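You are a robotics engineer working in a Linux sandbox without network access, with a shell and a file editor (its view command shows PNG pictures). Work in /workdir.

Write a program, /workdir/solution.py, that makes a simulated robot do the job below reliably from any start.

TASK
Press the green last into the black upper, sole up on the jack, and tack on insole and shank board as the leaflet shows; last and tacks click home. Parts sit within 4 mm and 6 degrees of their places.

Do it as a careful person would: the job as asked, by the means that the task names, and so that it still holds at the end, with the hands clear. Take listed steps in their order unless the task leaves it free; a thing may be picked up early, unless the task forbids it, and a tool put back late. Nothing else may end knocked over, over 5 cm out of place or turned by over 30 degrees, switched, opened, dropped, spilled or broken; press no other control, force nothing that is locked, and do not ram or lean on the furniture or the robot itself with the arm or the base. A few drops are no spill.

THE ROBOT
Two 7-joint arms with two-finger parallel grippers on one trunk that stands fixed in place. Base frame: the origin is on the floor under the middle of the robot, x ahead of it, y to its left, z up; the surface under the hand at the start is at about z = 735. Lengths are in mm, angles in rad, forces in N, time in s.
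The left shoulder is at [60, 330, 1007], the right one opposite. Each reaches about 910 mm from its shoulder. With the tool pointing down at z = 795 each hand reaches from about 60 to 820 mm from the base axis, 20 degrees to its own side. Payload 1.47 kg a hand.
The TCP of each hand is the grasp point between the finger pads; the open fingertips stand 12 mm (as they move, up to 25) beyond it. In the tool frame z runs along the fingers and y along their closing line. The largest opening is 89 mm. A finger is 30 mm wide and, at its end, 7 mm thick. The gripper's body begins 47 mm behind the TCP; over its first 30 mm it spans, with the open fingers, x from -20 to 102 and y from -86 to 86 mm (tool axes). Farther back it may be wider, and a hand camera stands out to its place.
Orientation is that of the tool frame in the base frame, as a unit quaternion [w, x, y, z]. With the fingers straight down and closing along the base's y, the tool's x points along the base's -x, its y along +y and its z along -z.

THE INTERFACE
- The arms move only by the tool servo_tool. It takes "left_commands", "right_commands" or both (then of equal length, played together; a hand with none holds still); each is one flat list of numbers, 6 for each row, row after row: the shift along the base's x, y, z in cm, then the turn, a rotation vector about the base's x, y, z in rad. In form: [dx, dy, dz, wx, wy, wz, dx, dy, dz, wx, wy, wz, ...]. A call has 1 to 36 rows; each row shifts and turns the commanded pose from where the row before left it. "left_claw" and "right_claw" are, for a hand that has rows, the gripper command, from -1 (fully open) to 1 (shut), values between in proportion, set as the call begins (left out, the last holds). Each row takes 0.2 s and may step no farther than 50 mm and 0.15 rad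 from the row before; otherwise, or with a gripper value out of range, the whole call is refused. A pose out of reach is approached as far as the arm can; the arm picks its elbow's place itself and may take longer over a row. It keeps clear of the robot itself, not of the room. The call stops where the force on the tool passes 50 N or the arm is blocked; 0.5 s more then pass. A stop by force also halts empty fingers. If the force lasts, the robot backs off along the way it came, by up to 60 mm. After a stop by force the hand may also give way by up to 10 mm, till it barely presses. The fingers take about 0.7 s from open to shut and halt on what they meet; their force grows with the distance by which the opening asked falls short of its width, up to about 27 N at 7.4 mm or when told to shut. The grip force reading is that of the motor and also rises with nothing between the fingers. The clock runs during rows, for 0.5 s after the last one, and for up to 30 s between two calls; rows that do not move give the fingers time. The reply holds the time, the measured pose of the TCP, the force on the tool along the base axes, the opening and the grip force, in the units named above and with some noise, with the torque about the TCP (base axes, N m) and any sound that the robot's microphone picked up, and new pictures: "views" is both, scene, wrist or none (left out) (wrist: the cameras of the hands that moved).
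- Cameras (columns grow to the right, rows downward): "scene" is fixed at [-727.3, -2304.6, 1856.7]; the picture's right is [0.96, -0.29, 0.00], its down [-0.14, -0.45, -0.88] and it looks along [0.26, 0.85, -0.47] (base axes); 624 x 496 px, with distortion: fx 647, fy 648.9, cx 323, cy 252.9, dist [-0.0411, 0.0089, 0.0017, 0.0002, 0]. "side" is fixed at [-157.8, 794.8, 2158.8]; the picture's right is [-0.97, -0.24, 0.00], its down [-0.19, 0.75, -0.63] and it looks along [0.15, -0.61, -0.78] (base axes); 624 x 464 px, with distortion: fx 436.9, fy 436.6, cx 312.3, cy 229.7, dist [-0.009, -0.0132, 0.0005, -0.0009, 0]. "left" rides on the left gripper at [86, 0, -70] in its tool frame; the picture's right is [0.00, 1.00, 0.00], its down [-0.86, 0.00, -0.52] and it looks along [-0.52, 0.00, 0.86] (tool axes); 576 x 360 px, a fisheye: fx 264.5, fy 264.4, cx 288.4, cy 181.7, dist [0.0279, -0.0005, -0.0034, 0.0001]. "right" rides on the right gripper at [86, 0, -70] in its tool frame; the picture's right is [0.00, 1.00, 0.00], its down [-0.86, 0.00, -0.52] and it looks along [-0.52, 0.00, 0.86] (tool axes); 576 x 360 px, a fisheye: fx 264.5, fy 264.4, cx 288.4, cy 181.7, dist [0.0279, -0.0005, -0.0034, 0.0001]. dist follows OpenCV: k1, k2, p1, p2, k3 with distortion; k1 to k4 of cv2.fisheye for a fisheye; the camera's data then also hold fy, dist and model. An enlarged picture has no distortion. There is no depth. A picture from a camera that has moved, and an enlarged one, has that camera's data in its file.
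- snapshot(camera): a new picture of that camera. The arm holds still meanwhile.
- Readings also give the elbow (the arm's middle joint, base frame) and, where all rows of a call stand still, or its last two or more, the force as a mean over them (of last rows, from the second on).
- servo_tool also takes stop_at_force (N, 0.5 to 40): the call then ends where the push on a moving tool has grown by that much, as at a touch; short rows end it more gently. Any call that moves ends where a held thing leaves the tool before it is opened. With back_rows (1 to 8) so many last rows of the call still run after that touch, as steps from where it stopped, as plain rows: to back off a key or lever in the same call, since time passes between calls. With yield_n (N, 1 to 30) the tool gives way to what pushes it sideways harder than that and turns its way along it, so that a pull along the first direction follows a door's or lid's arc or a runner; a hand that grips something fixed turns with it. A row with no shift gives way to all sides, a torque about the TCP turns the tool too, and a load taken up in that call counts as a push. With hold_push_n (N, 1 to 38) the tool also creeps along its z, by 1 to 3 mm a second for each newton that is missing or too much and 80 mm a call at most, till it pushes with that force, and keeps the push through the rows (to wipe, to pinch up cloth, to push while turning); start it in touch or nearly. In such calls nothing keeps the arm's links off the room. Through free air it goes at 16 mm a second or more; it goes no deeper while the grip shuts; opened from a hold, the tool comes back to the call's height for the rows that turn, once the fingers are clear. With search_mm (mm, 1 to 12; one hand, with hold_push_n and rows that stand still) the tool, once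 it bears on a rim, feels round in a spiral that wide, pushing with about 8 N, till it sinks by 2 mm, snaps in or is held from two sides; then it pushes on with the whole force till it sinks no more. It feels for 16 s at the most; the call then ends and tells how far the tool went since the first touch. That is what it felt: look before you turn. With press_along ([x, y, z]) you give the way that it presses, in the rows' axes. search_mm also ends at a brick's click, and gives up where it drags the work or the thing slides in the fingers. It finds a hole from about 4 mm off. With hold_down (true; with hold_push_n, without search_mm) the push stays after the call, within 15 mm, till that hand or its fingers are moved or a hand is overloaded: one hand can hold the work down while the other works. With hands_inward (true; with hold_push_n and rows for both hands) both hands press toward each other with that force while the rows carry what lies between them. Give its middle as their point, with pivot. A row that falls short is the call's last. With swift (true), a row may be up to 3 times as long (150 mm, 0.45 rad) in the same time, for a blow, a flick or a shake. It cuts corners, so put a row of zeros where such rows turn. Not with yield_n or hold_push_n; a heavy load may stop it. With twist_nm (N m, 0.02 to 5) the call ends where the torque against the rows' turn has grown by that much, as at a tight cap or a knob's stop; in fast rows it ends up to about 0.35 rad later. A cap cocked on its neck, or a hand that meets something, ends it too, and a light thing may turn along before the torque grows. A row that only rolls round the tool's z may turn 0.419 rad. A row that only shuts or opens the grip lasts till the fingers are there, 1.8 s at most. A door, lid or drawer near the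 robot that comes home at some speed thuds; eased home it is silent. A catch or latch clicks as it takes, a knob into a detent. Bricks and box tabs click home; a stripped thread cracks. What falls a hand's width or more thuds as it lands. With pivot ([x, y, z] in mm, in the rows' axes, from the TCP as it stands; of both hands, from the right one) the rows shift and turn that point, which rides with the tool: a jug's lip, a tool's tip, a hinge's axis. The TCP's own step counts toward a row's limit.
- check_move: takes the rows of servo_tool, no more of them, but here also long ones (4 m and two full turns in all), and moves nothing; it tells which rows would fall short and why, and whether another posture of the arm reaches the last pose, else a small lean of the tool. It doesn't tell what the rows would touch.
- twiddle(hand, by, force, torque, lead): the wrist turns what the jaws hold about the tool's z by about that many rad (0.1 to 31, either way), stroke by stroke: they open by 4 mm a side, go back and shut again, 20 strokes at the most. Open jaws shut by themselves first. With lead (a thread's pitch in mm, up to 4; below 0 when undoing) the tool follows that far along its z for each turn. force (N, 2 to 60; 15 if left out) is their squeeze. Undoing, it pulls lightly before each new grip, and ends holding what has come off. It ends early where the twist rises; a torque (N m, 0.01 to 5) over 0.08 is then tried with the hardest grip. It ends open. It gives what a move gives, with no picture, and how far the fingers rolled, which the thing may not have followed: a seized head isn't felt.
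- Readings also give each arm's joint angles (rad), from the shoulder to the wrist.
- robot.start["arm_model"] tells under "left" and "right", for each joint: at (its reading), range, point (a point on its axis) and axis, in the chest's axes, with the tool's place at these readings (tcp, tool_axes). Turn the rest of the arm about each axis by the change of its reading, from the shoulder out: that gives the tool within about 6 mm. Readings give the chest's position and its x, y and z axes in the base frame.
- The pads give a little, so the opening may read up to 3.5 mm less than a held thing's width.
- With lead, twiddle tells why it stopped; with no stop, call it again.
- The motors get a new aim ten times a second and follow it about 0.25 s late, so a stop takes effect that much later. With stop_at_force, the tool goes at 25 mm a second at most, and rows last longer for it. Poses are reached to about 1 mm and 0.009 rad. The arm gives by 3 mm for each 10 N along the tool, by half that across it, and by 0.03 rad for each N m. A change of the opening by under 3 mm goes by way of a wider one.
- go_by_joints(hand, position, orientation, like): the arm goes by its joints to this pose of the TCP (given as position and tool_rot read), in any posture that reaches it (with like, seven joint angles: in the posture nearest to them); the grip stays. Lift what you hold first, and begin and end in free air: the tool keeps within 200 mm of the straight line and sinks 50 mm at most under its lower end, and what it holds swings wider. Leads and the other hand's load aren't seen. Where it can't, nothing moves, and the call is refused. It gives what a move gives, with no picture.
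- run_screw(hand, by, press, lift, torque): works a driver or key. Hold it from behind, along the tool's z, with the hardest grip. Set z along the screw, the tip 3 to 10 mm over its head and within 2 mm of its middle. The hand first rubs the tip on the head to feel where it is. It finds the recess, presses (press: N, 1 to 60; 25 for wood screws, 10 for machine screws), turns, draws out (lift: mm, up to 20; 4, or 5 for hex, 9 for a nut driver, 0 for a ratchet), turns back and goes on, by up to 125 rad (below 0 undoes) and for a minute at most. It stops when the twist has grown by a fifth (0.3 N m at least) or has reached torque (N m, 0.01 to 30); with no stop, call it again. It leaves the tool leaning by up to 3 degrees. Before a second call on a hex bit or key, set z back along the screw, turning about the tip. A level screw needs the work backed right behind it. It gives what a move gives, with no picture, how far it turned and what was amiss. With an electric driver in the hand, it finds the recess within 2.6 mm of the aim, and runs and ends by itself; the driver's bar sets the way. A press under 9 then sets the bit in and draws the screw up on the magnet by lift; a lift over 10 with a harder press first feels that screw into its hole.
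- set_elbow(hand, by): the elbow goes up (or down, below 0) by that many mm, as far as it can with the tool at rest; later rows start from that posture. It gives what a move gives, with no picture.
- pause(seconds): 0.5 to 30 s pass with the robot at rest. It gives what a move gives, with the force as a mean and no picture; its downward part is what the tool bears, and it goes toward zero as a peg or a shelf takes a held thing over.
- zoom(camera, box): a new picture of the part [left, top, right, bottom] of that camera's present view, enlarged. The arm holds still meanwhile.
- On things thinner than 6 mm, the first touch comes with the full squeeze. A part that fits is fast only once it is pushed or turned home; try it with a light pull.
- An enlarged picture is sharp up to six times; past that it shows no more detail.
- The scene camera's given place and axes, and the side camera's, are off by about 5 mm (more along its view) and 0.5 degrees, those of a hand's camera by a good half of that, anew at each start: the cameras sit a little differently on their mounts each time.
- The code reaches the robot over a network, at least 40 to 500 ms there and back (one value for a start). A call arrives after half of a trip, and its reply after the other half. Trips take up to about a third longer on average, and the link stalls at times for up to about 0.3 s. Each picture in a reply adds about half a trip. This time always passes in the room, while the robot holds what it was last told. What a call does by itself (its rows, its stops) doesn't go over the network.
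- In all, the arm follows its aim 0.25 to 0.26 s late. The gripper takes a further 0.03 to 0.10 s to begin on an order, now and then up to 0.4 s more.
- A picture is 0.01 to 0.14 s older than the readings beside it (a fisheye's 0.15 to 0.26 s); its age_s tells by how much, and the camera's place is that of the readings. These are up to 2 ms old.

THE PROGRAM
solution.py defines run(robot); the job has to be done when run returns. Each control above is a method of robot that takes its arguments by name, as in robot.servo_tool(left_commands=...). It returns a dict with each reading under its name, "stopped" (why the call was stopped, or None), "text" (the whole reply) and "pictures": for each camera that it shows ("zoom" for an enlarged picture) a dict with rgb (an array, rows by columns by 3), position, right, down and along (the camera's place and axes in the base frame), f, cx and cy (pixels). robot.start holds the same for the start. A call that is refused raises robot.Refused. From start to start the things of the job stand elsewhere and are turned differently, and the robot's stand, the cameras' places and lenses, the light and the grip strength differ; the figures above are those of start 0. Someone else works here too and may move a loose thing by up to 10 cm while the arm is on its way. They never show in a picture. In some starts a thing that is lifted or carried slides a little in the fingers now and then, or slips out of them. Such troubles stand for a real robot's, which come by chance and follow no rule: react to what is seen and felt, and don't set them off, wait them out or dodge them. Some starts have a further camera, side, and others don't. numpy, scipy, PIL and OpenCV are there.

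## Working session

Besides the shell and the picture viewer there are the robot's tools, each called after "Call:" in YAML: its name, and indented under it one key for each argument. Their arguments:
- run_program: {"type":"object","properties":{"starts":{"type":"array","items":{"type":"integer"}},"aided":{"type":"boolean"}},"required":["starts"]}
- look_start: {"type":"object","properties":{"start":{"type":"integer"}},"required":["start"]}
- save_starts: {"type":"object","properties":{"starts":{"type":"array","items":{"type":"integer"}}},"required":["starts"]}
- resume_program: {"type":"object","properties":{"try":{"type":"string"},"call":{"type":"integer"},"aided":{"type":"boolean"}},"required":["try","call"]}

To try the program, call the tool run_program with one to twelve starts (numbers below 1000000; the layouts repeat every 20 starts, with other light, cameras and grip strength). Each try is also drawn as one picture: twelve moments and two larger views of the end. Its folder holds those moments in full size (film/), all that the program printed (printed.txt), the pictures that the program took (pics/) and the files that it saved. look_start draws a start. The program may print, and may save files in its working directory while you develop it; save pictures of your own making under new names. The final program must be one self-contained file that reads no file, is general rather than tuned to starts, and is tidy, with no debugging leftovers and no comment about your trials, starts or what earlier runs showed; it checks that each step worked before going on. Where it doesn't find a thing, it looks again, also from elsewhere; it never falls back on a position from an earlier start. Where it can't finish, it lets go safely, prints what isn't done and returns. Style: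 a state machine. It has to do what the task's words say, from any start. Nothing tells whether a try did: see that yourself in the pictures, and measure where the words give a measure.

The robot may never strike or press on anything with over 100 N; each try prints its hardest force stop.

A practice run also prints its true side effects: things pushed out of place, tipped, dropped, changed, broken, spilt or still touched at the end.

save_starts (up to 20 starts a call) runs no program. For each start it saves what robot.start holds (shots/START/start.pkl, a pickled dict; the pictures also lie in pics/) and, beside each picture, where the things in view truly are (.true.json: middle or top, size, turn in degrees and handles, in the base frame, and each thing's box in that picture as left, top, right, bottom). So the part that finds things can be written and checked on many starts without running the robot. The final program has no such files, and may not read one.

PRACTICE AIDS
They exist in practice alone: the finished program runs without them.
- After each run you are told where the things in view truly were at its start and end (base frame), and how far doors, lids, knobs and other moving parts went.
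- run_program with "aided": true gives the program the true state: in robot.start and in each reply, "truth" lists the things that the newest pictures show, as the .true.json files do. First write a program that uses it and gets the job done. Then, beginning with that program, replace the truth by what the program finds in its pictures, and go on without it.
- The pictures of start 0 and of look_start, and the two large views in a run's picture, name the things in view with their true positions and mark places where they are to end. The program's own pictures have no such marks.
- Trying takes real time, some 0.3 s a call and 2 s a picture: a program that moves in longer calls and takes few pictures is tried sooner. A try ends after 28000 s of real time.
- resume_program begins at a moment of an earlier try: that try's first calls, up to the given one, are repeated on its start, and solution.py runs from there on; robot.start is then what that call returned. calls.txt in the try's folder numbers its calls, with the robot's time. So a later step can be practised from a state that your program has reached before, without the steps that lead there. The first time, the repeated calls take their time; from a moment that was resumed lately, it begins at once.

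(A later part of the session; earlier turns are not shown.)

Call:
run_program:
  starts: [306,322,337,311,312,313,314,315,316,317,318,319]

```text
start 306: the program ran to its end; ended at 989 s after 596 calls; force stops 0; side effects: none; picture: runs/041_start306/film.png
truly, at the start (base frame, mm): moulded upper middle [403.0, 249.0, 773.0], turned 2.0 degrees; punched insole middle [400.0, -30.0, 750.0], turned 0.0 degrees; shank board middle [345.0, -120.0, 750.0], turned 0.0 degrees; tack-holed last middle [458.0, 370.0, 777.0], turned -2.0 degrees; insole tack middle [257.0, -195.0, 741.0], turned -49.0 degrees; insole tack middle [380.0, -200.0, 757.0], turned 90.0 degrees; insole tack middle [426.0, 48.0, 747.0], turned 10.0 degrees; tack block middle [380.0, -200.0, 746.0], turned -90.0 degrees; insole rest middle [400.0, -65.0, 742.0], turned -90.0 degrees; steel shank strip middle [310.0, -288.0, 750.0], turned 0.0 degrees; cork filler middle [435.0, -288.0, 751.0], turned 0.0 degrees; ribbed heel tip middle [348.0, -375.0, 753.0], turned -90.0 degrees; tan lift middle [424.0, -375.0, 752.0], turned 0.0 degrees; chestnut lift middle [270.0, -375.0, 752.0], turned 0.0 degrees
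truly, at the end (base frame, mm): moulded upper middle [409.0, 106.0, 820.0], turned 0.0 degrees; punched insole middle [411.0, 105.0, 861.0], turned 0.0 degrees; shank board middle [360.0, 105.0, 864.0], turned 1.0 degrees; tack-holed last middle [409.0, 106.0, 817.0], turned 1.0 degrees; insole tack middle [485.0, 106.0, 863.0], turned -2.0 degrees; insole tack middle [315.0, 105.0, 866.0], turned 69.0 degrees; insole tack middle [410.0, 106.0, 866.0], turned -168.0 degrees; ribbed heel tip middle [348.0, -375.0, 753.0], turned -90.0 degrees; tan lift middle [424.0, -375.0, 752.0], turned 0.0 degrees; chestnut lift middle [270.0, -375.0, 752.0], turned 0.0 degrees; soling parts board middle [385.0, -390.0, 742.0], turned -90.0 degrees; left-foot leather outsole middle [385.0, -480.0, 751.0], turned 0.0 degrees; steel shank strip middle [310.0, -288.0, 750.0], turned 0.0 degrees; cork filler middle [435.0, -288.0, 751.0], turned 0.0 degrees; dark lift middle [502.0, -375.0, 752.0], turned 0.0 degrees; tack block middle [380.0, -200.0, 746.0], turned -90.0 degrees
done: clearing of the jack
PICK_SHOE: the left arm did not get where it should (stopped in row 7 (left hand): the held thing left the tool; the commanded pose is now the measured one)
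PICK_SHOE: the upper has been moved
done: upper
PICK_SHOE: the left arm did not get where it should (stopped in row 7 (left hand): the held thing left the tool; the commanded pose is now the measured one)
done: last
done: insole
done: shank board
done: waist tack
done: heel tack
done: toe tack
4 of 4 clicks heard, 3 tacks seen in their places

start 322: the program ran to its end; ended at 848 s after 495 calls; force stops 0; side effects: none; picture: runs/041_start322/film.png
truly, at the start (base frame, mm): moulded upper middle [373.0, 288.0, 773.0], turned 1.0 degrees; punched insole middle [400.0, 20.0, 750.0], turned 0.0 degrees; shank board middle [345.0, -70.0, 750.0], turned 0.0 degrees; tack-holed last middle [454.0, 409.0, 777.0], turned 2.0 degrees; insole tack middle [282.0, -153.0, 741.0], turned 97.0 degrees; insole tack middle [369.0, -120.0, 741.0], turned 126.0 degrees; insole tack middle [530.0, -155.0, 741.0], turned 175.0 degrees; cork filler middle [435.0, -238.0, 751.0], turned 0.0 degrees; tack block middle [380.0, -150.0, 746.0], turned -90.0 degrees; steel shank strip middle [310.0, -238.0, 750.0], turned 0.0 degrees; tan lift middle [424.0, -325.0, 752.0], turned 0.0 degrees; ribbed heel tip middle [348.0, -325.0, 753.0], turned -90.0 degrees; dark lift middle [502.0, -325.0, 752.0], turned 0.0 degrees; insole rest middle [400.0, -15.0, 742.0], turned -90.0 degrees; soling parts board middle [385.0, -340.0, 742.0], turned -90.0 degrees; chestnut lift middle [270.0, -325.0, 752.0], turned 0.0 degrees
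truly, at the end (base frame, mm): moulded upper middle [409.0, 156.0, 820.0], turned 1.0 degrees; punched insole middle [411.0, 156.0, 861.0], turned 1.0 degrees; shank board middle [360.0, 155.0, 864.0], turned 1.0 degrees; tack-holed last middle [409.0, 156.0, 817.0], turned 1.0 degrees; insole tack middle [485.0, 157.0, 863.0], turned -8.0 degrees; insole tack middle [410.0, 156.0, 866.0], turned 163.0 degrees; insole tack middle [315.0, 155.0, 866.0], turned 176.0 degrees; ribbed heel tip middle [348.0, -325.0, 753.0], turned -90.0 degrees; left-foot leather outsole middle [385.0, -430.0, 751.0], turned 0.0 degrees; tan lift middle [424.0, -325.0, 752.0], turned 0.0 degrees; chestnut lift middle [270.0, -325.0, 752.0], turned 0.0 degrees; soling parts board middle [385.0, -340.0, 742.0], turned -90.0 degrees; steel shank strip middle [310.0, -238.0, 750.0], turned 0.0 degrees; dark lift middle [502.0, -325.0, 752.0], turned 0.0 degrees; cork filler middle [435.0, -238.0, 751.0], turned 0.0 degrees; star nut middle [575.0, -445.0, 744.0], turned 90.0 degrees
done: clearing of the jack
done: upper
done: last
PICK_SHEET: the right arm did not get where it should (stopped in row 3 (right hand): the held thing left the tool; the commanded pose is now the measured one)
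done: insole
done: shank board
done: waist tack
done: heel tack
done: toe tack
4 of 4 clicks heard, 3 tacks seen in their places

start 337: the program ran to its end; ended at 903 s after 567 calls; force stops 0; side effects: none; picture: runs/041_start337/film.png
truly, at the start (base frame, mm): moulded upper middle [347.0, 342.0, 773.0], turned 0.0 degrees; punched insole middle [421.0, 61.0, 750.0], turned 0.0 degrees; shank board middle [367.0, -29.0, 750.0], turned 0.0 degrees; tack-holed last middle [380.0, 472.0, 777.0], turned 0.0 degrees; insole tack middle [241.0, -77.0, 741.0], turned 65.0 degrees; insole tack middle [375.0, -93.0, 757.0], turned 90.0 degrees; insole tack middle [481.0, -103.0, 741.0], turned -162.0 degrees; tack block middle [375.0, -93.0, 746.0], turned -90.0 degrees; insole rest middle [421.0, 26.0, 742.0], turned -90.0 degrees; cork filler middle [435.0, -188.0, 751.0], turned 0.0 degrees; steel shank strip middle [310.0, -188.0, 750.0], turned 0.0 degrees; ribbed heel tip middle [348.0, -275.0, 753.0], turned -90.0 degrees; tan lift middle [424.0, -275.0, 752.0], turned 0.0 degrees; chestnut lift middle [270.0, -275.0, 752.0], turned 0.0 degrees; dark lift middle [502.0, -275.0, 752.0], turned 0.0 degrees; soling parts board middle [385.0, -290.0, 742.0], turned -90.0 degrees
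truly, at the end (base frame, mm): moulded upper middle [410.0, 205.0, 820.0], turned 0.0 degrees; punched insole middle [411.0, 205.0, 861.0], turned 0.0 degrees; shank board middle [361.0, 205.0, 864.0], turned 0.0 degrees; tack-holed last middle [410.0, 205.0, 817.0], turned 0.0 degrees; insole tack middle [486.0, 206.0, 863.0], turned 179.0 degrees; insole tack middle [411.0, 205.0, 866.0], turned 71.0 degrees; insole tack middle [316.0, 205.0, 866.0], turned 85.0 degrees; left-foot leather outsole middle [385.0, -380.0, 751.0], turned 0.0 degrees; ribbed heel tip middle [348.0, -275.0, 753.0], turned -90.0 degrees; tan lift middle [424.0, -275.0, 752.0], turned 0.0 degrees; soling parts board middle [385.0, -290.0, 742.0], turned -90.0 degrees; chestnut lift middle [270.0, -275.0, 752.0], turned 0.0 degrees; dark lift middle [502.0, -275.0, 752.0], turned 0.0 degrees; steel shank strip middle [310.0, -188.0, 750.0], turned 0.0 degrees; cork filler middle [435.0, -188.0, 751.0], turned 0.0 degrees; star nut middle [575.0, -395.0, 744.0], turned 90.0 degrees
done: clearing of the jack
done: upper
done: last
LAY_SHEET: the right arm was stopped on its way (stopped in row 8 (right hand): the held thing left the tool; the commanded pose is now the measured one)
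done: insole
done: shank board
done: waist tack
DRIVE_TACK: the right arm was stopped on its way (stopped in row 12 (right hand): the held thing left the tool; the commanded pose is now the measured one)
done: heel tack
done: toe tack
4 of 4 clicks heard, 3 tacks seen in their places

start 311: the program ran to its end; ended at 705 s after 468 calls; force stops 0; side effects: none; picture: runs/041_start311/film.png
truly, at the start (base frame, mm): moulded upper middle [543.0, 143.0, 773.0], turned -2.0 degrees; punched insole middle [540.0, -125.0, 750.0], turned -2.0 degrees; shank board middle [482.0, -213.0, 750.0], turned -2.0 degrees; tack-holed last middle [531.0, 267.0, 777.0], turned -4.0 degrees; insole tack middle [433.0, -294.0, 741.0], turned 95.0 degrees; insole tack middle [625.0, -276.0, 741.0], turned -166.0 degrees; insole tack middle [654.0, -283.0, 741.0], turned 52.0 degrees; steel shank strip middle [460.0, -388.0, 750.0], turned 0.0 degrees; tack block middle [530.0, -300.0, 746.0], turned -90.0 degrees; chestnut lift middle [420.0, -475.0, 752.0], turned 0.0 degrees; ribbed heel tip middle [498.0, -475.0, 753.0], turned -90.0 degrees; insole rest middle [539.0, -160.0, 742.0], turned -92.0 degrees; cork filler middle [585.0, -388.0, 751.0], turned 0.0 degrees
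truly, at the end (base frame, mm): moulded upper middle [560.0, 6.0, 821.0], turned 0.0 degrees; punched insole middle [561.0, 6.0, 861.0], turned 1.0 degrees; shank board middle [511.0, 6.0, 864.0], turned 1.0 degrees; tack-holed last middle [560.0, 6.0, 817.0], turned 1.0 degrees; insole tack middle [561.0, 6.0, 866.0], turned 171.0 degrees; insole tack middle [466.0, 5.0, 866.0], turned 124.0 degrees; insole tack middle [636.0, 7.0, 863.0], turned 172.0 degrees; steel shank strip middle [460.0, -388.0, 750.0], turned 0.0 degrees; chestnut lift middle [420.0, -475.0, 752.0], turned 0.0 degrees; ribbed heel tip middle [498.0, -475.0, 753.0], turned -90.0 degrees; tack block middle [530.0, -300.0, 746.0], turned -90.0 degrees; cork filler middle [585.0, -388.0, 751.0], turned 0.0 degrees; soling parts board middle [535.0, -490.0, 742.0], turned -90.0 degrees; tan lift middle [574.0, -475.0, 752.0], turned 0.0 degrees; left-foot leather outsole middle [535.0, -579.0, 751.0], turned 0.0 degrees; insole rest middle [539.0, -160.0, 742.0], turned -92.0 degrees
done: clearing of the jack
done: upper
done: last
done: insole
done: shank board
done: waist tack
done: heel tack
done: toe tack
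4 of 4 clicks heard, 3 tacks seen in their places

start 312: the program ran to its end; ended at 719 s after 447 calls; force stops 0; side effects: none; picture: runs/041_start312/film.png
truly, at the start (base frame, mm): moulded upper middle [421.0, 197.0, 773.0], turned 0.0 degrees; punched insole middle [421.0, -92.0, 750.0], turned 0.0 degrees; shank board middle [366.0, -182.0, 750.0], turned 0.0 degrees; tack-holed last middle [356.0, 317.0, 777.0], turned -4.0 degrees; insole tack middle [236.0, -183.0, 741.0], turned -135.0 degrees; insole tack middle [254.0, -250.0, 741.0], turned 10.0 degrees; insole tack middle [500.0, -252.0, 741.0], turned -166.0 degrees; tack block middle [380.0, -250.0, 746.0], turned -90.0 degrees; lasting leaflet middle [717.0, 86.0, 868.0], turned -89.0 degrees; cork filler middle [435.0, -338.0, 751.0], turned 0.0 degrees; insole rest middle [421.0, -127.0, 742.0], turned -90.0 degrees; steel shank strip middle [310.0, -338.0, 750.0], turned 0.0 degrees; tan lift middle [424.0, -425.0, 752.0], turned 0.0 degrees; ribbed heel tip middle [348.0, -425.0, 753.0], turned -90.0 degrees; dark lift middle [502.0, -425.0, 752.0], turned 0.0 degrees; soling parts board middle [385.0, -440.0, 742.0], turned -90.0 degrees
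truly, at the end (base frame, mm): moulded upper middle [408.0, 56.0, 820.0], turned 1.0 degrees; punched insole middle [409.0, 55.0, 861.0], turned 0.0 degrees; shank board middle [359.0, 56.0, 864.0], turned 0.0 degrees; tack-holed last middle [408.0, 56.0, 817.0], turned 0.0 degrees; insole tack middle [485.0, 57.0, 863.0], turned 2.0 degrees; insole tack middle [315.0, 55.0, 866.0], turned 5.0 degrees; insole tack middle [410.0, 56.0, 866.0], turned 178.0 degrees; ribbed heel tip middle [348.0, -425.0, 753.0], turned -90.0 degrees; steel shank strip middle [310.0, -338.0, 750.0], turned 0.0 degrees; tan lift middle [424.0, -425.0, 752.0], turned 0.0 degrees; cork filler middle [435.0, -338.0, 751.0], turned 0.0 degrees; chestnut lift middle [270.0, -425.0, 752.0], turned 0.0 degrees; soling parts board middle [385.0, -440.0, 742.0], turned -90.0 degrees; tack block middle [380.0, -250.0, 746.0], turned -90.0 degrees; dark lift middle [502.0, -425.0, 752.0], turned 0.0 degrees; left-foot leather outsole middle [385.0, -530.0, 751.0], turned 0.0 degrees
done: clearing of the jack
done: upper
TURN_SHOE: the left arm was stopped on its way (stopped in row 13 (left hand): the held thing left the tool; the commanded pose is now the measured one)
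done: last
done: insole
done: shank board
done: waist tack
done: heel tack
done: toe tack
4 of 4 clicks heard, 3 tacks seen in their places

start 313: the program ran to its end; ended at 804 s after 448 calls; force stops 0; side effects: none; picture: runs/041_start313/film.png
truly, at the start (base frame, mm): moulded upper middle [413.0, 282.0, 773.0], turned 1.0 degrees; punched insole middle [409.0, 21.0, 750.0], turned 4.0 degrees; shank board middle [361.0, -72.0, 750.0], turned 4.0 degrees; tack-holed last middle [358.0, 407.0, 777.0], turned -2.0 degrees; insole tack middle [229.0, -108.0, 741.0], turned 99.0 degrees; insole tack middle [379.0, -142.0, 757.0], turned 91.0 degrees; insole tack middle [598.0, -73.0, 741.0], turned -168.0 degrees; tack block middle [379.0, -142.0, 746.0], turned -89.0 degrees; steel shank strip middle [310.0, -238.0, 750.0], turned 0.0 degrees; cork filler middle [435.0, -238.0, 751.0], turned 0.0 degrees; insole rest middle [412.0, -13.0, 742.0], turned -86.0 degrees; ribbed heel tip middle [348.0, -325.0, 753.0], turned -90.0 degrees; tan lift middle [424.0, -325.0, 752.0], turned 0.0 degrees; chestnut lift middle [270.0, -325.0, 752.0], turned 0.0 degrees; lasting leaflet middle [679.0, 214.0, 868.0], turned -86.0 degrees; soling parts board middle [385.0, -340.0, 742.0], turned -90.0 degrees
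truly, at the end (base frame, mm): moulded upper middle [409.0, 156.0, 820.0], turned 1.0 degrees; punched insole middle [410.0, 156.0, 861.0], turned 1.0 degrees; shank board middle [361.0, 155.0, 864.0], turned 1.0 degrees; tack-holed last middle [409.0, 156.0, 817.0], turned 1.0 degrees; insole tack middle [486.0, 158.0, 863.0], turned 180.0 degrees; insole tack middle [316.0, 154.0, 866.0], turned 72.0 degrees; insole tack middle [411.0, 156.0, 866.0], turned 173.0 degrees; ribbed heel tip middle [348.0, -325.0, 753.0], turned -90.0 degrees; left-foot leather outsole middle [385.0, -430.0, 751.0], turned 0.0 degrees; tan lift middle [424.0, -325.0, 752.0], turned 0.0 degrees; chestnut lift middle [270.0, -325.0, 752.0], turned 0.0 degrees; soling parts board middle [385.0, -340.0, 742.0], turned -90.0 degrees; steel shank strip middle [310.0, -238.0, 750.0], turned 0.0 degrees; dark lift middle [502.0, -325.0, 752.0], turned 0.0 degrees; cork filler middle [435.0, -238.0, 751.0], turned 0.0 degrees; star nut middle [575.0, -445.0, 744.0], turned 90.0 degrees
done: clearing of the jack
done: upper
done: last
done: insole
done: shank board
PICK_TACK: the tack has been moved
done: waist tack
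done: heel tack
done: toe tack
4 of 4 clicks heard, 3 tacks seen in their places

start 314: the program ran to its end; ended at 839 s after 517 calls; force stops 0; side effects: none; picture: runs/041_start314/film.png
truly, at the start (base frame, mm): moulded upper middle [444.0, 141.0, 773.0], turned 2.0 degrees; punched insole middle [407.0, -115.0, 750.0], turned 0.0 degrees; shank board middle [352.0, -204.0, 750.0], turned 0.0 degrees; tack-holed last middle [486.0, 262.0, 777.0], turned 1.0 degrees; insole tack middle [352.0, -287.0, 741.0], turned 23.0 degrees; insole tack middle [441.0, -302.0, 757.0], turned 96.0 degrees; insole tack middle [602.0, -183.0, 741.0], turned -35.0 degrees; cork filler middle [485.0, -388.0, 751.0], turned 0.0 degrees; steel shank strip middle [360.0, -388.0, 750.0], turned 0.0 degrees; tack block middle [441.0, -302.0, 746.0], turned -84.0 degrees; ribbed heel tip middle [398.0, -475.0, 753.0], turned -90.0 degrees; tan lift middle [474.0, -475.0, 752.0], turned 0.0 degrees; soling parts board middle [435.0, -490.0, 742.0], turned -90.0 degrees; chestnut lift middle [320.0, -475.0, 752.0], turned 0.0 degrees; dark lift middle [552.0, -475.0, 752.0], turned 0.0 degrees; left-foot leather outsole middle [435.0, -580.0, 751.0], turned 0.0 degrees
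truly, at the end (base frame, mm): moulded upper middle [459.0, 5.0, 820.0], turned 0.0 degrees; punched insole middle [460.0, 4.0, 861.0], turned 0.0 degrees; shank board middle [411.0, 5.0, 864.0], turned 1.0 degrees; tack-holed last middle [459.0, 5.0, 817.0], turned 1.0 degrees; insole tack middle [365.0, 4.0, 866.0], turned -173.0 degrees; insole tack middle [460.0, 5.0, 866.0], turned 76.0 degrees; insole tack middle [535.0, 6.0, 863.0], turned -135.0 degrees; steel shank strip middle [360.0, -388.0, 750.0], turned 0.0 degrees; ribbed heel tip middle [398.0, -475.0, 753.0], turned -90.0 degrees; chestnut lift middle [320.0, -475.0, 752.0], turned 0.0 degrees; cork filler middle [485.0, -388.0, 751.0], turned 0.0 degrees; tack block middle [441.0, -302.0, 746.0], turned -84.0 degrees; tan lift middle [474.0, -475.0, 752.0], turned 0.0 degrees; soling parts board middle [435.0, -490.0, 742.0], turned -90.0 degrees; left-foot leather outsole middle [435.0, -580.0, 751.0], turned 0.0 degrees; dark lift middle [552.0, -475.0, 752.0], turned 0.0 degrees
done: clearing of the jack
done: upper
done: last
done: insole
done: shank board
done: waist tack
done: heel tack
PICK_TACK: the tack has been moved
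PICK_TACK: the right arm did not get where it should (stopped in row 3 (right hand): the held thing left the tool; the commanded pose is now the measured one)
done: toe tack
4 of 4 clicks heard, 3 tacks seen in their places

start 315: the program ran to its end; ended at 678 s after 415 calls; force stops 0; side effects: none; picture: runs/041_start315/film.png
truly, at the start (base frame, mm): moulded upper middle [523.0, 190.0, 773.0], turned 4.0 degrees; punched insole middle [450.0, -80.0, 750.0], turned 0.0 degrees; shank board middle [395.0, -170.0, 750.0], turned 0.0 degrees; tack-holed last middle [454.0, 316.0, 777.0], turned -2.0 degrees; insole tack middle [312.0, 15.0, 747.0], turned -101.0 degrees; insole tack middle [318.0, -227.0, 741.0], turned 94.0 degrees; insole tack middle [634.0, -212.0, 741.0], turned 85.0 degrees; insole rest middle [450.0, -115.0, 742.0], turned -90.0 degrees; tack block middle [430.0, -250.0, 746.0], turned -90.0 degrees; steel shank strip middle [360.0, -338.0, 750.0], turned 0.0 degrees; cork filler middle [485.0, -338.0, 751.0], turned 0.0 degrees; lasting leaflet middle [775.0, 69.0, 868.0], turned -89.0 degrees; ribbed heel tip middle [398.0, -425.0, 753.0], turned -90.0 degrees; chestnut lift middle [320.0, -425.0, 752.0], turned 0.0 degrees; tan lift middle [474.0, -425.0, 752.0], turned 0.0 degrees
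truly, at the end (base frame, mm): moulded upper middle [459.0, 55.0, 820.0], turned 0.0 degrees; punched insole middle [460.0, 55.0, 861.0], turned 0.0 degrees; shank board middle [410.0, 55.0, 864.0], turned 1.0 degrees; tack-holed last middle [459.0, 55.0, 817.0], turned 0.0 degrees; insole tack middle [461.0, 55.0, 866.0], turned -27.0 degrees; insole tack middle [536.0, 56.0, 863.0], turned 179.0 degrees; insole tack middle [366.0, 55.0, 866.0], turned -178.0 degrees; steel shank strip middle [360.0, -338.0, 750.0], turned 0.0 degrees; ribbed heel tip middle [398.0, -425.0, 753.0], turned -90.0 degrees; chestnut lift middle [320.0, -425.0, 752.0], turned 0.0 degrees; tan lift middle [474.0, -425.0, 752.0], turned 0.0 degrees; soling parts board middle [435.0, -440.0, 742.0], turned -90.0 degrees; cork filler middle [485.0, -338.0, 751.0], turned 0.0 degrees; tack block middle [430.0, -250.0, 746.0], turned -90.0 degrees; left-foot leather outsole middle [435.0, -530.0, 751.0], turned 0.0 degrees; dark lift middle [552.0, -425.0, 752.0], turned 0.0 degrees
done: clearing of the jack
done: upper
done: last
done: insole
done: shank board
done: waist tack
done: heel tack
done: toe tack
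4 of 4 clicks heard, 3 tacks seen in their places

start 316: the program ran to its end; ended at 932 s after 606 calls; force stops 1, the hardest at 50 N; side effects: none; picture: runs/041_start316/film.png
truly, at the start (base frame, mm): moulded upper middle [424.0, 250.0, 773.0], turned 1.0 degrees; punched insole middle [393.0, -25.0, 750.0], turned 0.0 degrees; shank board middle [339.0, -115.0, 750.0], turned 0.0 degrees; tack-holed last middle [386.0, 362.0, 777.0], turned 1.0 degrees; insole tack middle [337.0, -187.0, 741.0], turned 91.0 degrees; insole tack middle [385.0, -213.0, 757.0], turned 91.0 degrees; insole tack middle [514.0, -200.0, 741.0], turned -70.0 degrees; cork filler middle [435.0, -288.0, 751.0], turned 0.0 degrees; tack block middle [385.0, -213.0, 746.0], turned -89.0 degrees; steel shank strip middle [310.0, -288.0, 750.0], turned 0.0 degrees; tan lift middle [424.0, -375.0, 752.0], turned 0.0 degrees; ribbed heel tip middle [348.0, -375.0, 753.0], turned -90.0 degrees; dark lift middle [502.0, -375.0, 752.0], turned 0.0 degrees; soling parts board middle [385.0, -390.0, 742.0], turned -90.0 degrees; chestnut lift middle [270.0, -375.0, 752.0], turned 0.0 degrees; insole rest middle [393.0, -60.0, 742.0], turned -90.0 degrees
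truly, at the end (base frame, mm): moulded upper middle [409.0, 105.0, 820.0], turned 0.0 degrees; punched insole middle [411.0, 105.0, 861.0], turned 0.0 degrees; shank board middle [361.0, 105.0, 864.0], turned 1.0 degrees; tack-holed last middle [409.0, 105.0, 817.0], turned 0.0 degrees; insole tack middle [316.0, 105.0, 866.0], turned -173.0 degrees; insole tack middle [411.0, 105.0, 866.0], turned 96.0 degrees; insole tack middle [486.0, 106.0, 863.0], turned 2.0 degrees; ribbed heel tip middle [348.0, -375.0, 753.0], turned -90.0 degrees; tan lift middle [424.0, -375.0, 752.0], turned 0.0 degrees; chestnut lift middle [270.0, -375.0, 752.0], turned 0.0 degrees; soling parts board middle [385.0, -390.0, 742.0], turned -90.0 degrees; left-foot leather outsole middle [385.0, -480.0, 751.0], turned 0.0 degrees; steel shank strip middle [310.0, -288.0, 750.0], turned 0.0 degrees; cork filler middle [435.0, -288.0, 751.0], turned 0.0 degrees; dark lift middle [502.0, -375.0, 752.0], turned 0.0 degrees; tack block middle [386.0, -214.0, 746.0], turned -89.0 degrees
done: clearing of the jack
PICK_SHOE: the left arm did not get where it should (stopped in row 7 (left hand): the held thing left the tool; the commanded pose is now the measured one)
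done: upper
PICK_SHOE: the left arm did not get where it should (stopped in row 7 (left hand): the held thing left the tool; the commanded pose is now the measured one)
done: last
done: insole
PICK_SHEET: the shank board is not where it was seen
PICK_SHEET: the right arm did not get where it should (stopped in row 7 (right hand): the held thing left the tool; the commanded pose is now the measured one)
done: shank board
done: waist tack
done: heel tack
done: toe tack
4 of 4 clicks heard, 3 tacks seen in their places

start 317: the program ran to its end; ended at 663 s after 424 calls; force stops 0; side effects: none; picture: runs/041_start317/film.png
truly, at the start (base frame, mm): moulded upper middle [347.0, 342.0, 773.0], turned 0.0 degrees; punched insole middle [421.0, 61.0, 750.0], turned 0.0 degrees; shank board middle [367.0, -29.0, 750.0], turned 0.0 degrees; tack-holed last middle [380.0, 472.0, 777.0], turned 0.0 degrees; insole tack middle [241.0, -77.0, 741.0], turned 65.0 degrees; insole tack middle [375.0, -93.0, 757.0], turned 90.0 degrees; insole tack middle [481.0, -103.0, 741.0], turned -162.0 degrees; tack block middle [375.0, -93.0, 746.0], turned -90.0 degrees; cork filler middle [435.0, -188.0, 751.0], turned 0.0 degrees; insole rest middle [421.0, 26.0, 742.0], turned -90.0 degrees; steel shank strip middle [310.0, -188.0, 750.0], turned 0.0 degrees; tan lift middle [424.0, -275.0, 752.0], turned 0.0 degrees; dark lift middle [502.0, -275.0, 752.0], turned 0.0 degrees; ribbed heel tip middle [348.0, -275.0, 753.0], turned -90.0 degrees; soling parts board middle [385.0, -290.0, 742.0], turned -90.0 degrees; chestnut lift middle [270.0, -275.0, 752.0], turned 0.0 degrees
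truly, at the end (base frame, mm): moulded upper middle [410.0, 207.0, 820.0], turned 1.0 degrees; punched insole middle [410.0, 207.0, 861.0], turned 1.0 degrees; shank board middle [360.0, 206.0, 864.0], turned 1.0 degrees; tack-holed last middle [410.0, 207.0, 817.0], turned 1.0 degrees; insole tack middle [486.0, 208.0, 863.0], turned -178.0 degrees; insole tack middle [316.0, 205.0, 866.0], turned 72.0 degrees; insole tack middle [411.0, 207.0, 866.0], turned -180.0 degrees; left-foot leather outsole middle [385.0, -380.0, 751.0], turned 0.0 degrees; ribbed heel tip middle [348.0, -275.0, 753.0], turned -90.0 degrees; tan lift middle [424.0, -275.0, 752.0], turned 0.0 degrees; soling parts board middle [385.0, -290.0, 742.0], turned -90.0 degrees; chestnut lift middle [270.0, -275.0, 752.0], turned 0.0 degrees; dark lift middle [502.0, -275.0, 752.0], turned 0.0 degrees; steel shank strip middle [310.0, -188.0, 750.0], turned 0.0 degrees; cork filler middle [435.0, -188.0, 751.0], turned 0.0 degrees; star nut middle [575.0, -395.0, 744.0], turned 90.0 degrees
done: clearing of the jack
done: upper
done: last
done: insole
done: shank board
done: waist tack
done: heel tack
done: toe tack
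4 of 4 clicks heard, 3 tacks seen in their places

start 318: the program ran to its end; ended at 767 s after 542 calls; force stops 0; side effects: none; picture: runs/041_start318/film.png
truly, at the start (base frame, mm): moulded upper middle [554.0, 188.0, 773.0], turned -1.0 degrees; punched insole middle [558.0, -63.0, 750.0], turned 0.0 degrees; shank board middle [503.0, -153.0, 750.0], turned 0.0 degrees; tack-holed last middle [573.0, 313.0, 777.0], turned 1.0 degrees; insole tack middle [415.0, -255.0, 741.0], turned 150.0 degrees; insole tack middle [591.0, -283.0, 741.0], turned 136.0 degrees; insole tack middle [648.0, -216.0, 741.0], turned 128.0 degrees; tack block middle [531.0, -253.0, 746.0], turned -90.0 degrees; steel shank strip middle [460.0, -338.0, 750.0], turned 0.0 degrees; insole rest middle [558.0, -98.0, 742.0], turned -90.0 degrees; cork filler middle [585.0, -338.0, 751.0], turned 0.0 degrees; chestnut lift middle [420.0, -425.0, 752.0], turned 0.0 degrees; ribbed heel tip middle [498.0, -425.0, 753.0], turned -90.0 degrees; tan lift middle [574.0, -425.0, 752.0], turned 0.0 degrees; soling parts board middle [535.0, -440.0, 742.0], turned -90.0 degrees
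truly, at the end (base frame, mm): moulded upper middle [559.0, 55.0, 820.0], turned 0.0 degrees; punched insole middle [561.0, 55.0, 861.0], turned 0.0 degrees; shank board middle [511.0, 56.0, 864.0], turned 0.0 degrees; tack-holed last middle [559.0, 55.0, 817.0], turned 0.0 degrees; insole tack middle [560.0, 55.0, 866.0], turned -178.0 degrees; insole tack middle [635.0, 55.0, 863.0], turned -154.0 degrees; insole tack middle [465.0, 56.0, 866.0], turned -178.0 degrees; chestnut lift middle [421.0, -425.0, 752.0], turned 0.0 degrees; steel shank strip middle [460.0, -338.0, 750.0], turned 0.0 degrees; ribbed heel tip middle [498.0, -425.0, 753.0], turned -90.0 degrees; soling parts board middle [535.0, -440.0, 742.0], turned -90.0 degrees; tack block middle [529.0, -250.0, 746.0], turned -87.0 degrees; tan lift middle [574.0, -425.0, 752.0], turned 0.0 degrees; cork filler middle [585.0, -338.0, 751.0], turned 0.0 degrees; left-foot leather outsole middle [535.0, -530.0, 751.0], turned 0.0 degrees; dark lift middle [652.0, -425.0, 752.0], turned 0.0 degrees
done: clearing of the jack
done: upper
done: last
CHECK_SHEET: the insole lies 2.6 mm off
done: insole
done: shank board
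done: waist tack
done: heel tack
done: toe tack
4 of 4 clicks heard, 3 tacks seen in their places

start 319: the program ran to its end; ended at 790 s after 501 calls; force stops 0; side effects: none; picture: runs/041_start319/film.png
truly, at the start (base frame, mm): moulded upper middle [404.0, 241.0, 773.0], turned 3.0 degrees; punched insole middle [400.0, -30.0, 750.0], turned 0.0 degrees; shank board middle [345.0, -120.0, 750.0], turned 0.0 degrees; tack-holed last middle [364.0, 371.0, 777.0], turned -4.0 degrees; insole tack middle [284.0, 57.0, 753.0], turned 158.0 degrees; insole tack middle [342.0, -229.0, 741.0], turned 4.0 degrees; insole tack middle [597.0, -130.0, 741.0], turned -102.0 degrees; insole rest middle [400.0, -65.0, 742.0], turned -90.0 degrees; tack block middle [343.0, -192.0, 746.0], turned -89.0 degrees; cork filler middle [435.0, -288.0, 751.0], turned 0.0 degrees; steel shank strip middle [310.0, -288.0, 750.0], turned 0.0 degrees; lasting leaflet middle [690.0, 148.0, 868.0], turned -79.0 degrees; tan lift middle [424.0, -375.0, 752.0], turned 0.0 degrees; dark lift middle [502.0, -375.0, 752.0], turned 0.0 degrees; ribbed heel tip middle [348.0, -375.0, 753.0], turned -90.0 degrees; soling parts board middle [385.0, -390.0, 742.0], turned -90.0 degrees
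truly, at the end (base frame, mm): moulded upper middle [408.0, 106.0, 820.0], turned 1.0 degrees; punched insole middle [410.0, 106.0, 861.0], turned 0.0 degrees; shank board middle [360.0, 105.0, 864.0], turned 0.0 degrees; tack-holed last middle [408.0, 106.0, 817.0], turned 0.0 degrees; insole tack middle [485.0, 107.0, 863.0], turned -117.0 degrees; insole tack middle [410.0, 106.0, 866.0], turned -150.0 degrees; insole tack middle [315.0, 106.0, 866.0], turned -157.0 degrees; ribbed heel tip middle [348.0, -375.0, 753.0], turned -90.0 degrees; tan lift middle [424.0, -375.0, 752.0], turned 0.0 degrees; chestnut lift middle [270.0, -375.0, 752.0], turned 0.0 degrees; soling parts board middle [385.0, -390.0, 742.0], turned -90.0 degrees; left-foot leather outsole middle [385.0, -480.0, 751.0], turned 0.0 degrees; steel shank strip middle [310.0, -288.0, 750.0], turned 0.0 degrees; cork filler middle [435.0, -288.0, 751.0], turned 0.0 degrees; dark lift middle [502.0, -375.0, 752.0], turned 0.0 degrees; tack block middle [343.0, -192.0, 746.0], turned -89.0 degrees
done: clearing of the jack
done: upper
done: last
PICK_SHEET: the right arm did not get where it should (stopped in row 7 (right hand): the held thing left the tool; the commanded pose is now the measured one)
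done: insole
done: shank board
done: waist tack
done: heel tack
done: toe tack
4 of 4 clicks heard, 3 tacks seen in their places
```

```bash
cd /workdir && cp solution.py bak/solution_041.py && cp -r src bak/src_041 && wc -l solution.py src/* && cat runs/041_start316/printed.txt | head -60 && grep -n -i "force\|stop" runs/041_start316/calls.txt | head -40
```

```text
  2229 solution.py
   149 src/10_geometry.py
   156 src/20_shapes.py
   184 src/21_sight.py
    39 src/22b_obstacles.py
    50 src/22c_tables.py
    50 src/22d_hand.py
   105 src/23_parts.py
   221 src/24_finding.py
   369 src/30_arm.py
    30 src/35_cell.py
    50 src/38_grips.py
   822 src/40_job.py
  4454 total
done: clearing of the jack
PICK_SHOE: the left arm did not get where it should (stopped in row 7 (left hand): the held thing left the tool; the commanded pose is now the measured one)
done: upper
PICK_SHOE: the left arm did not get where it should (stopped in row 7 (left hand): the held thing left the tool; the commanded pose is now the measured one)
done: last
done: insole
PICK_SHEET: the shank board is not where it was seen
PICK_SHEET: the right arm did not get where it should (stopped in row 7 (right hand): the held thing left the tool; the commanded pose is now the measured one)
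done: shank board
done: waist tack
done: heel tack
done: toe tack
4 of 4 clicks heard, 3 tacks seen in their places
```

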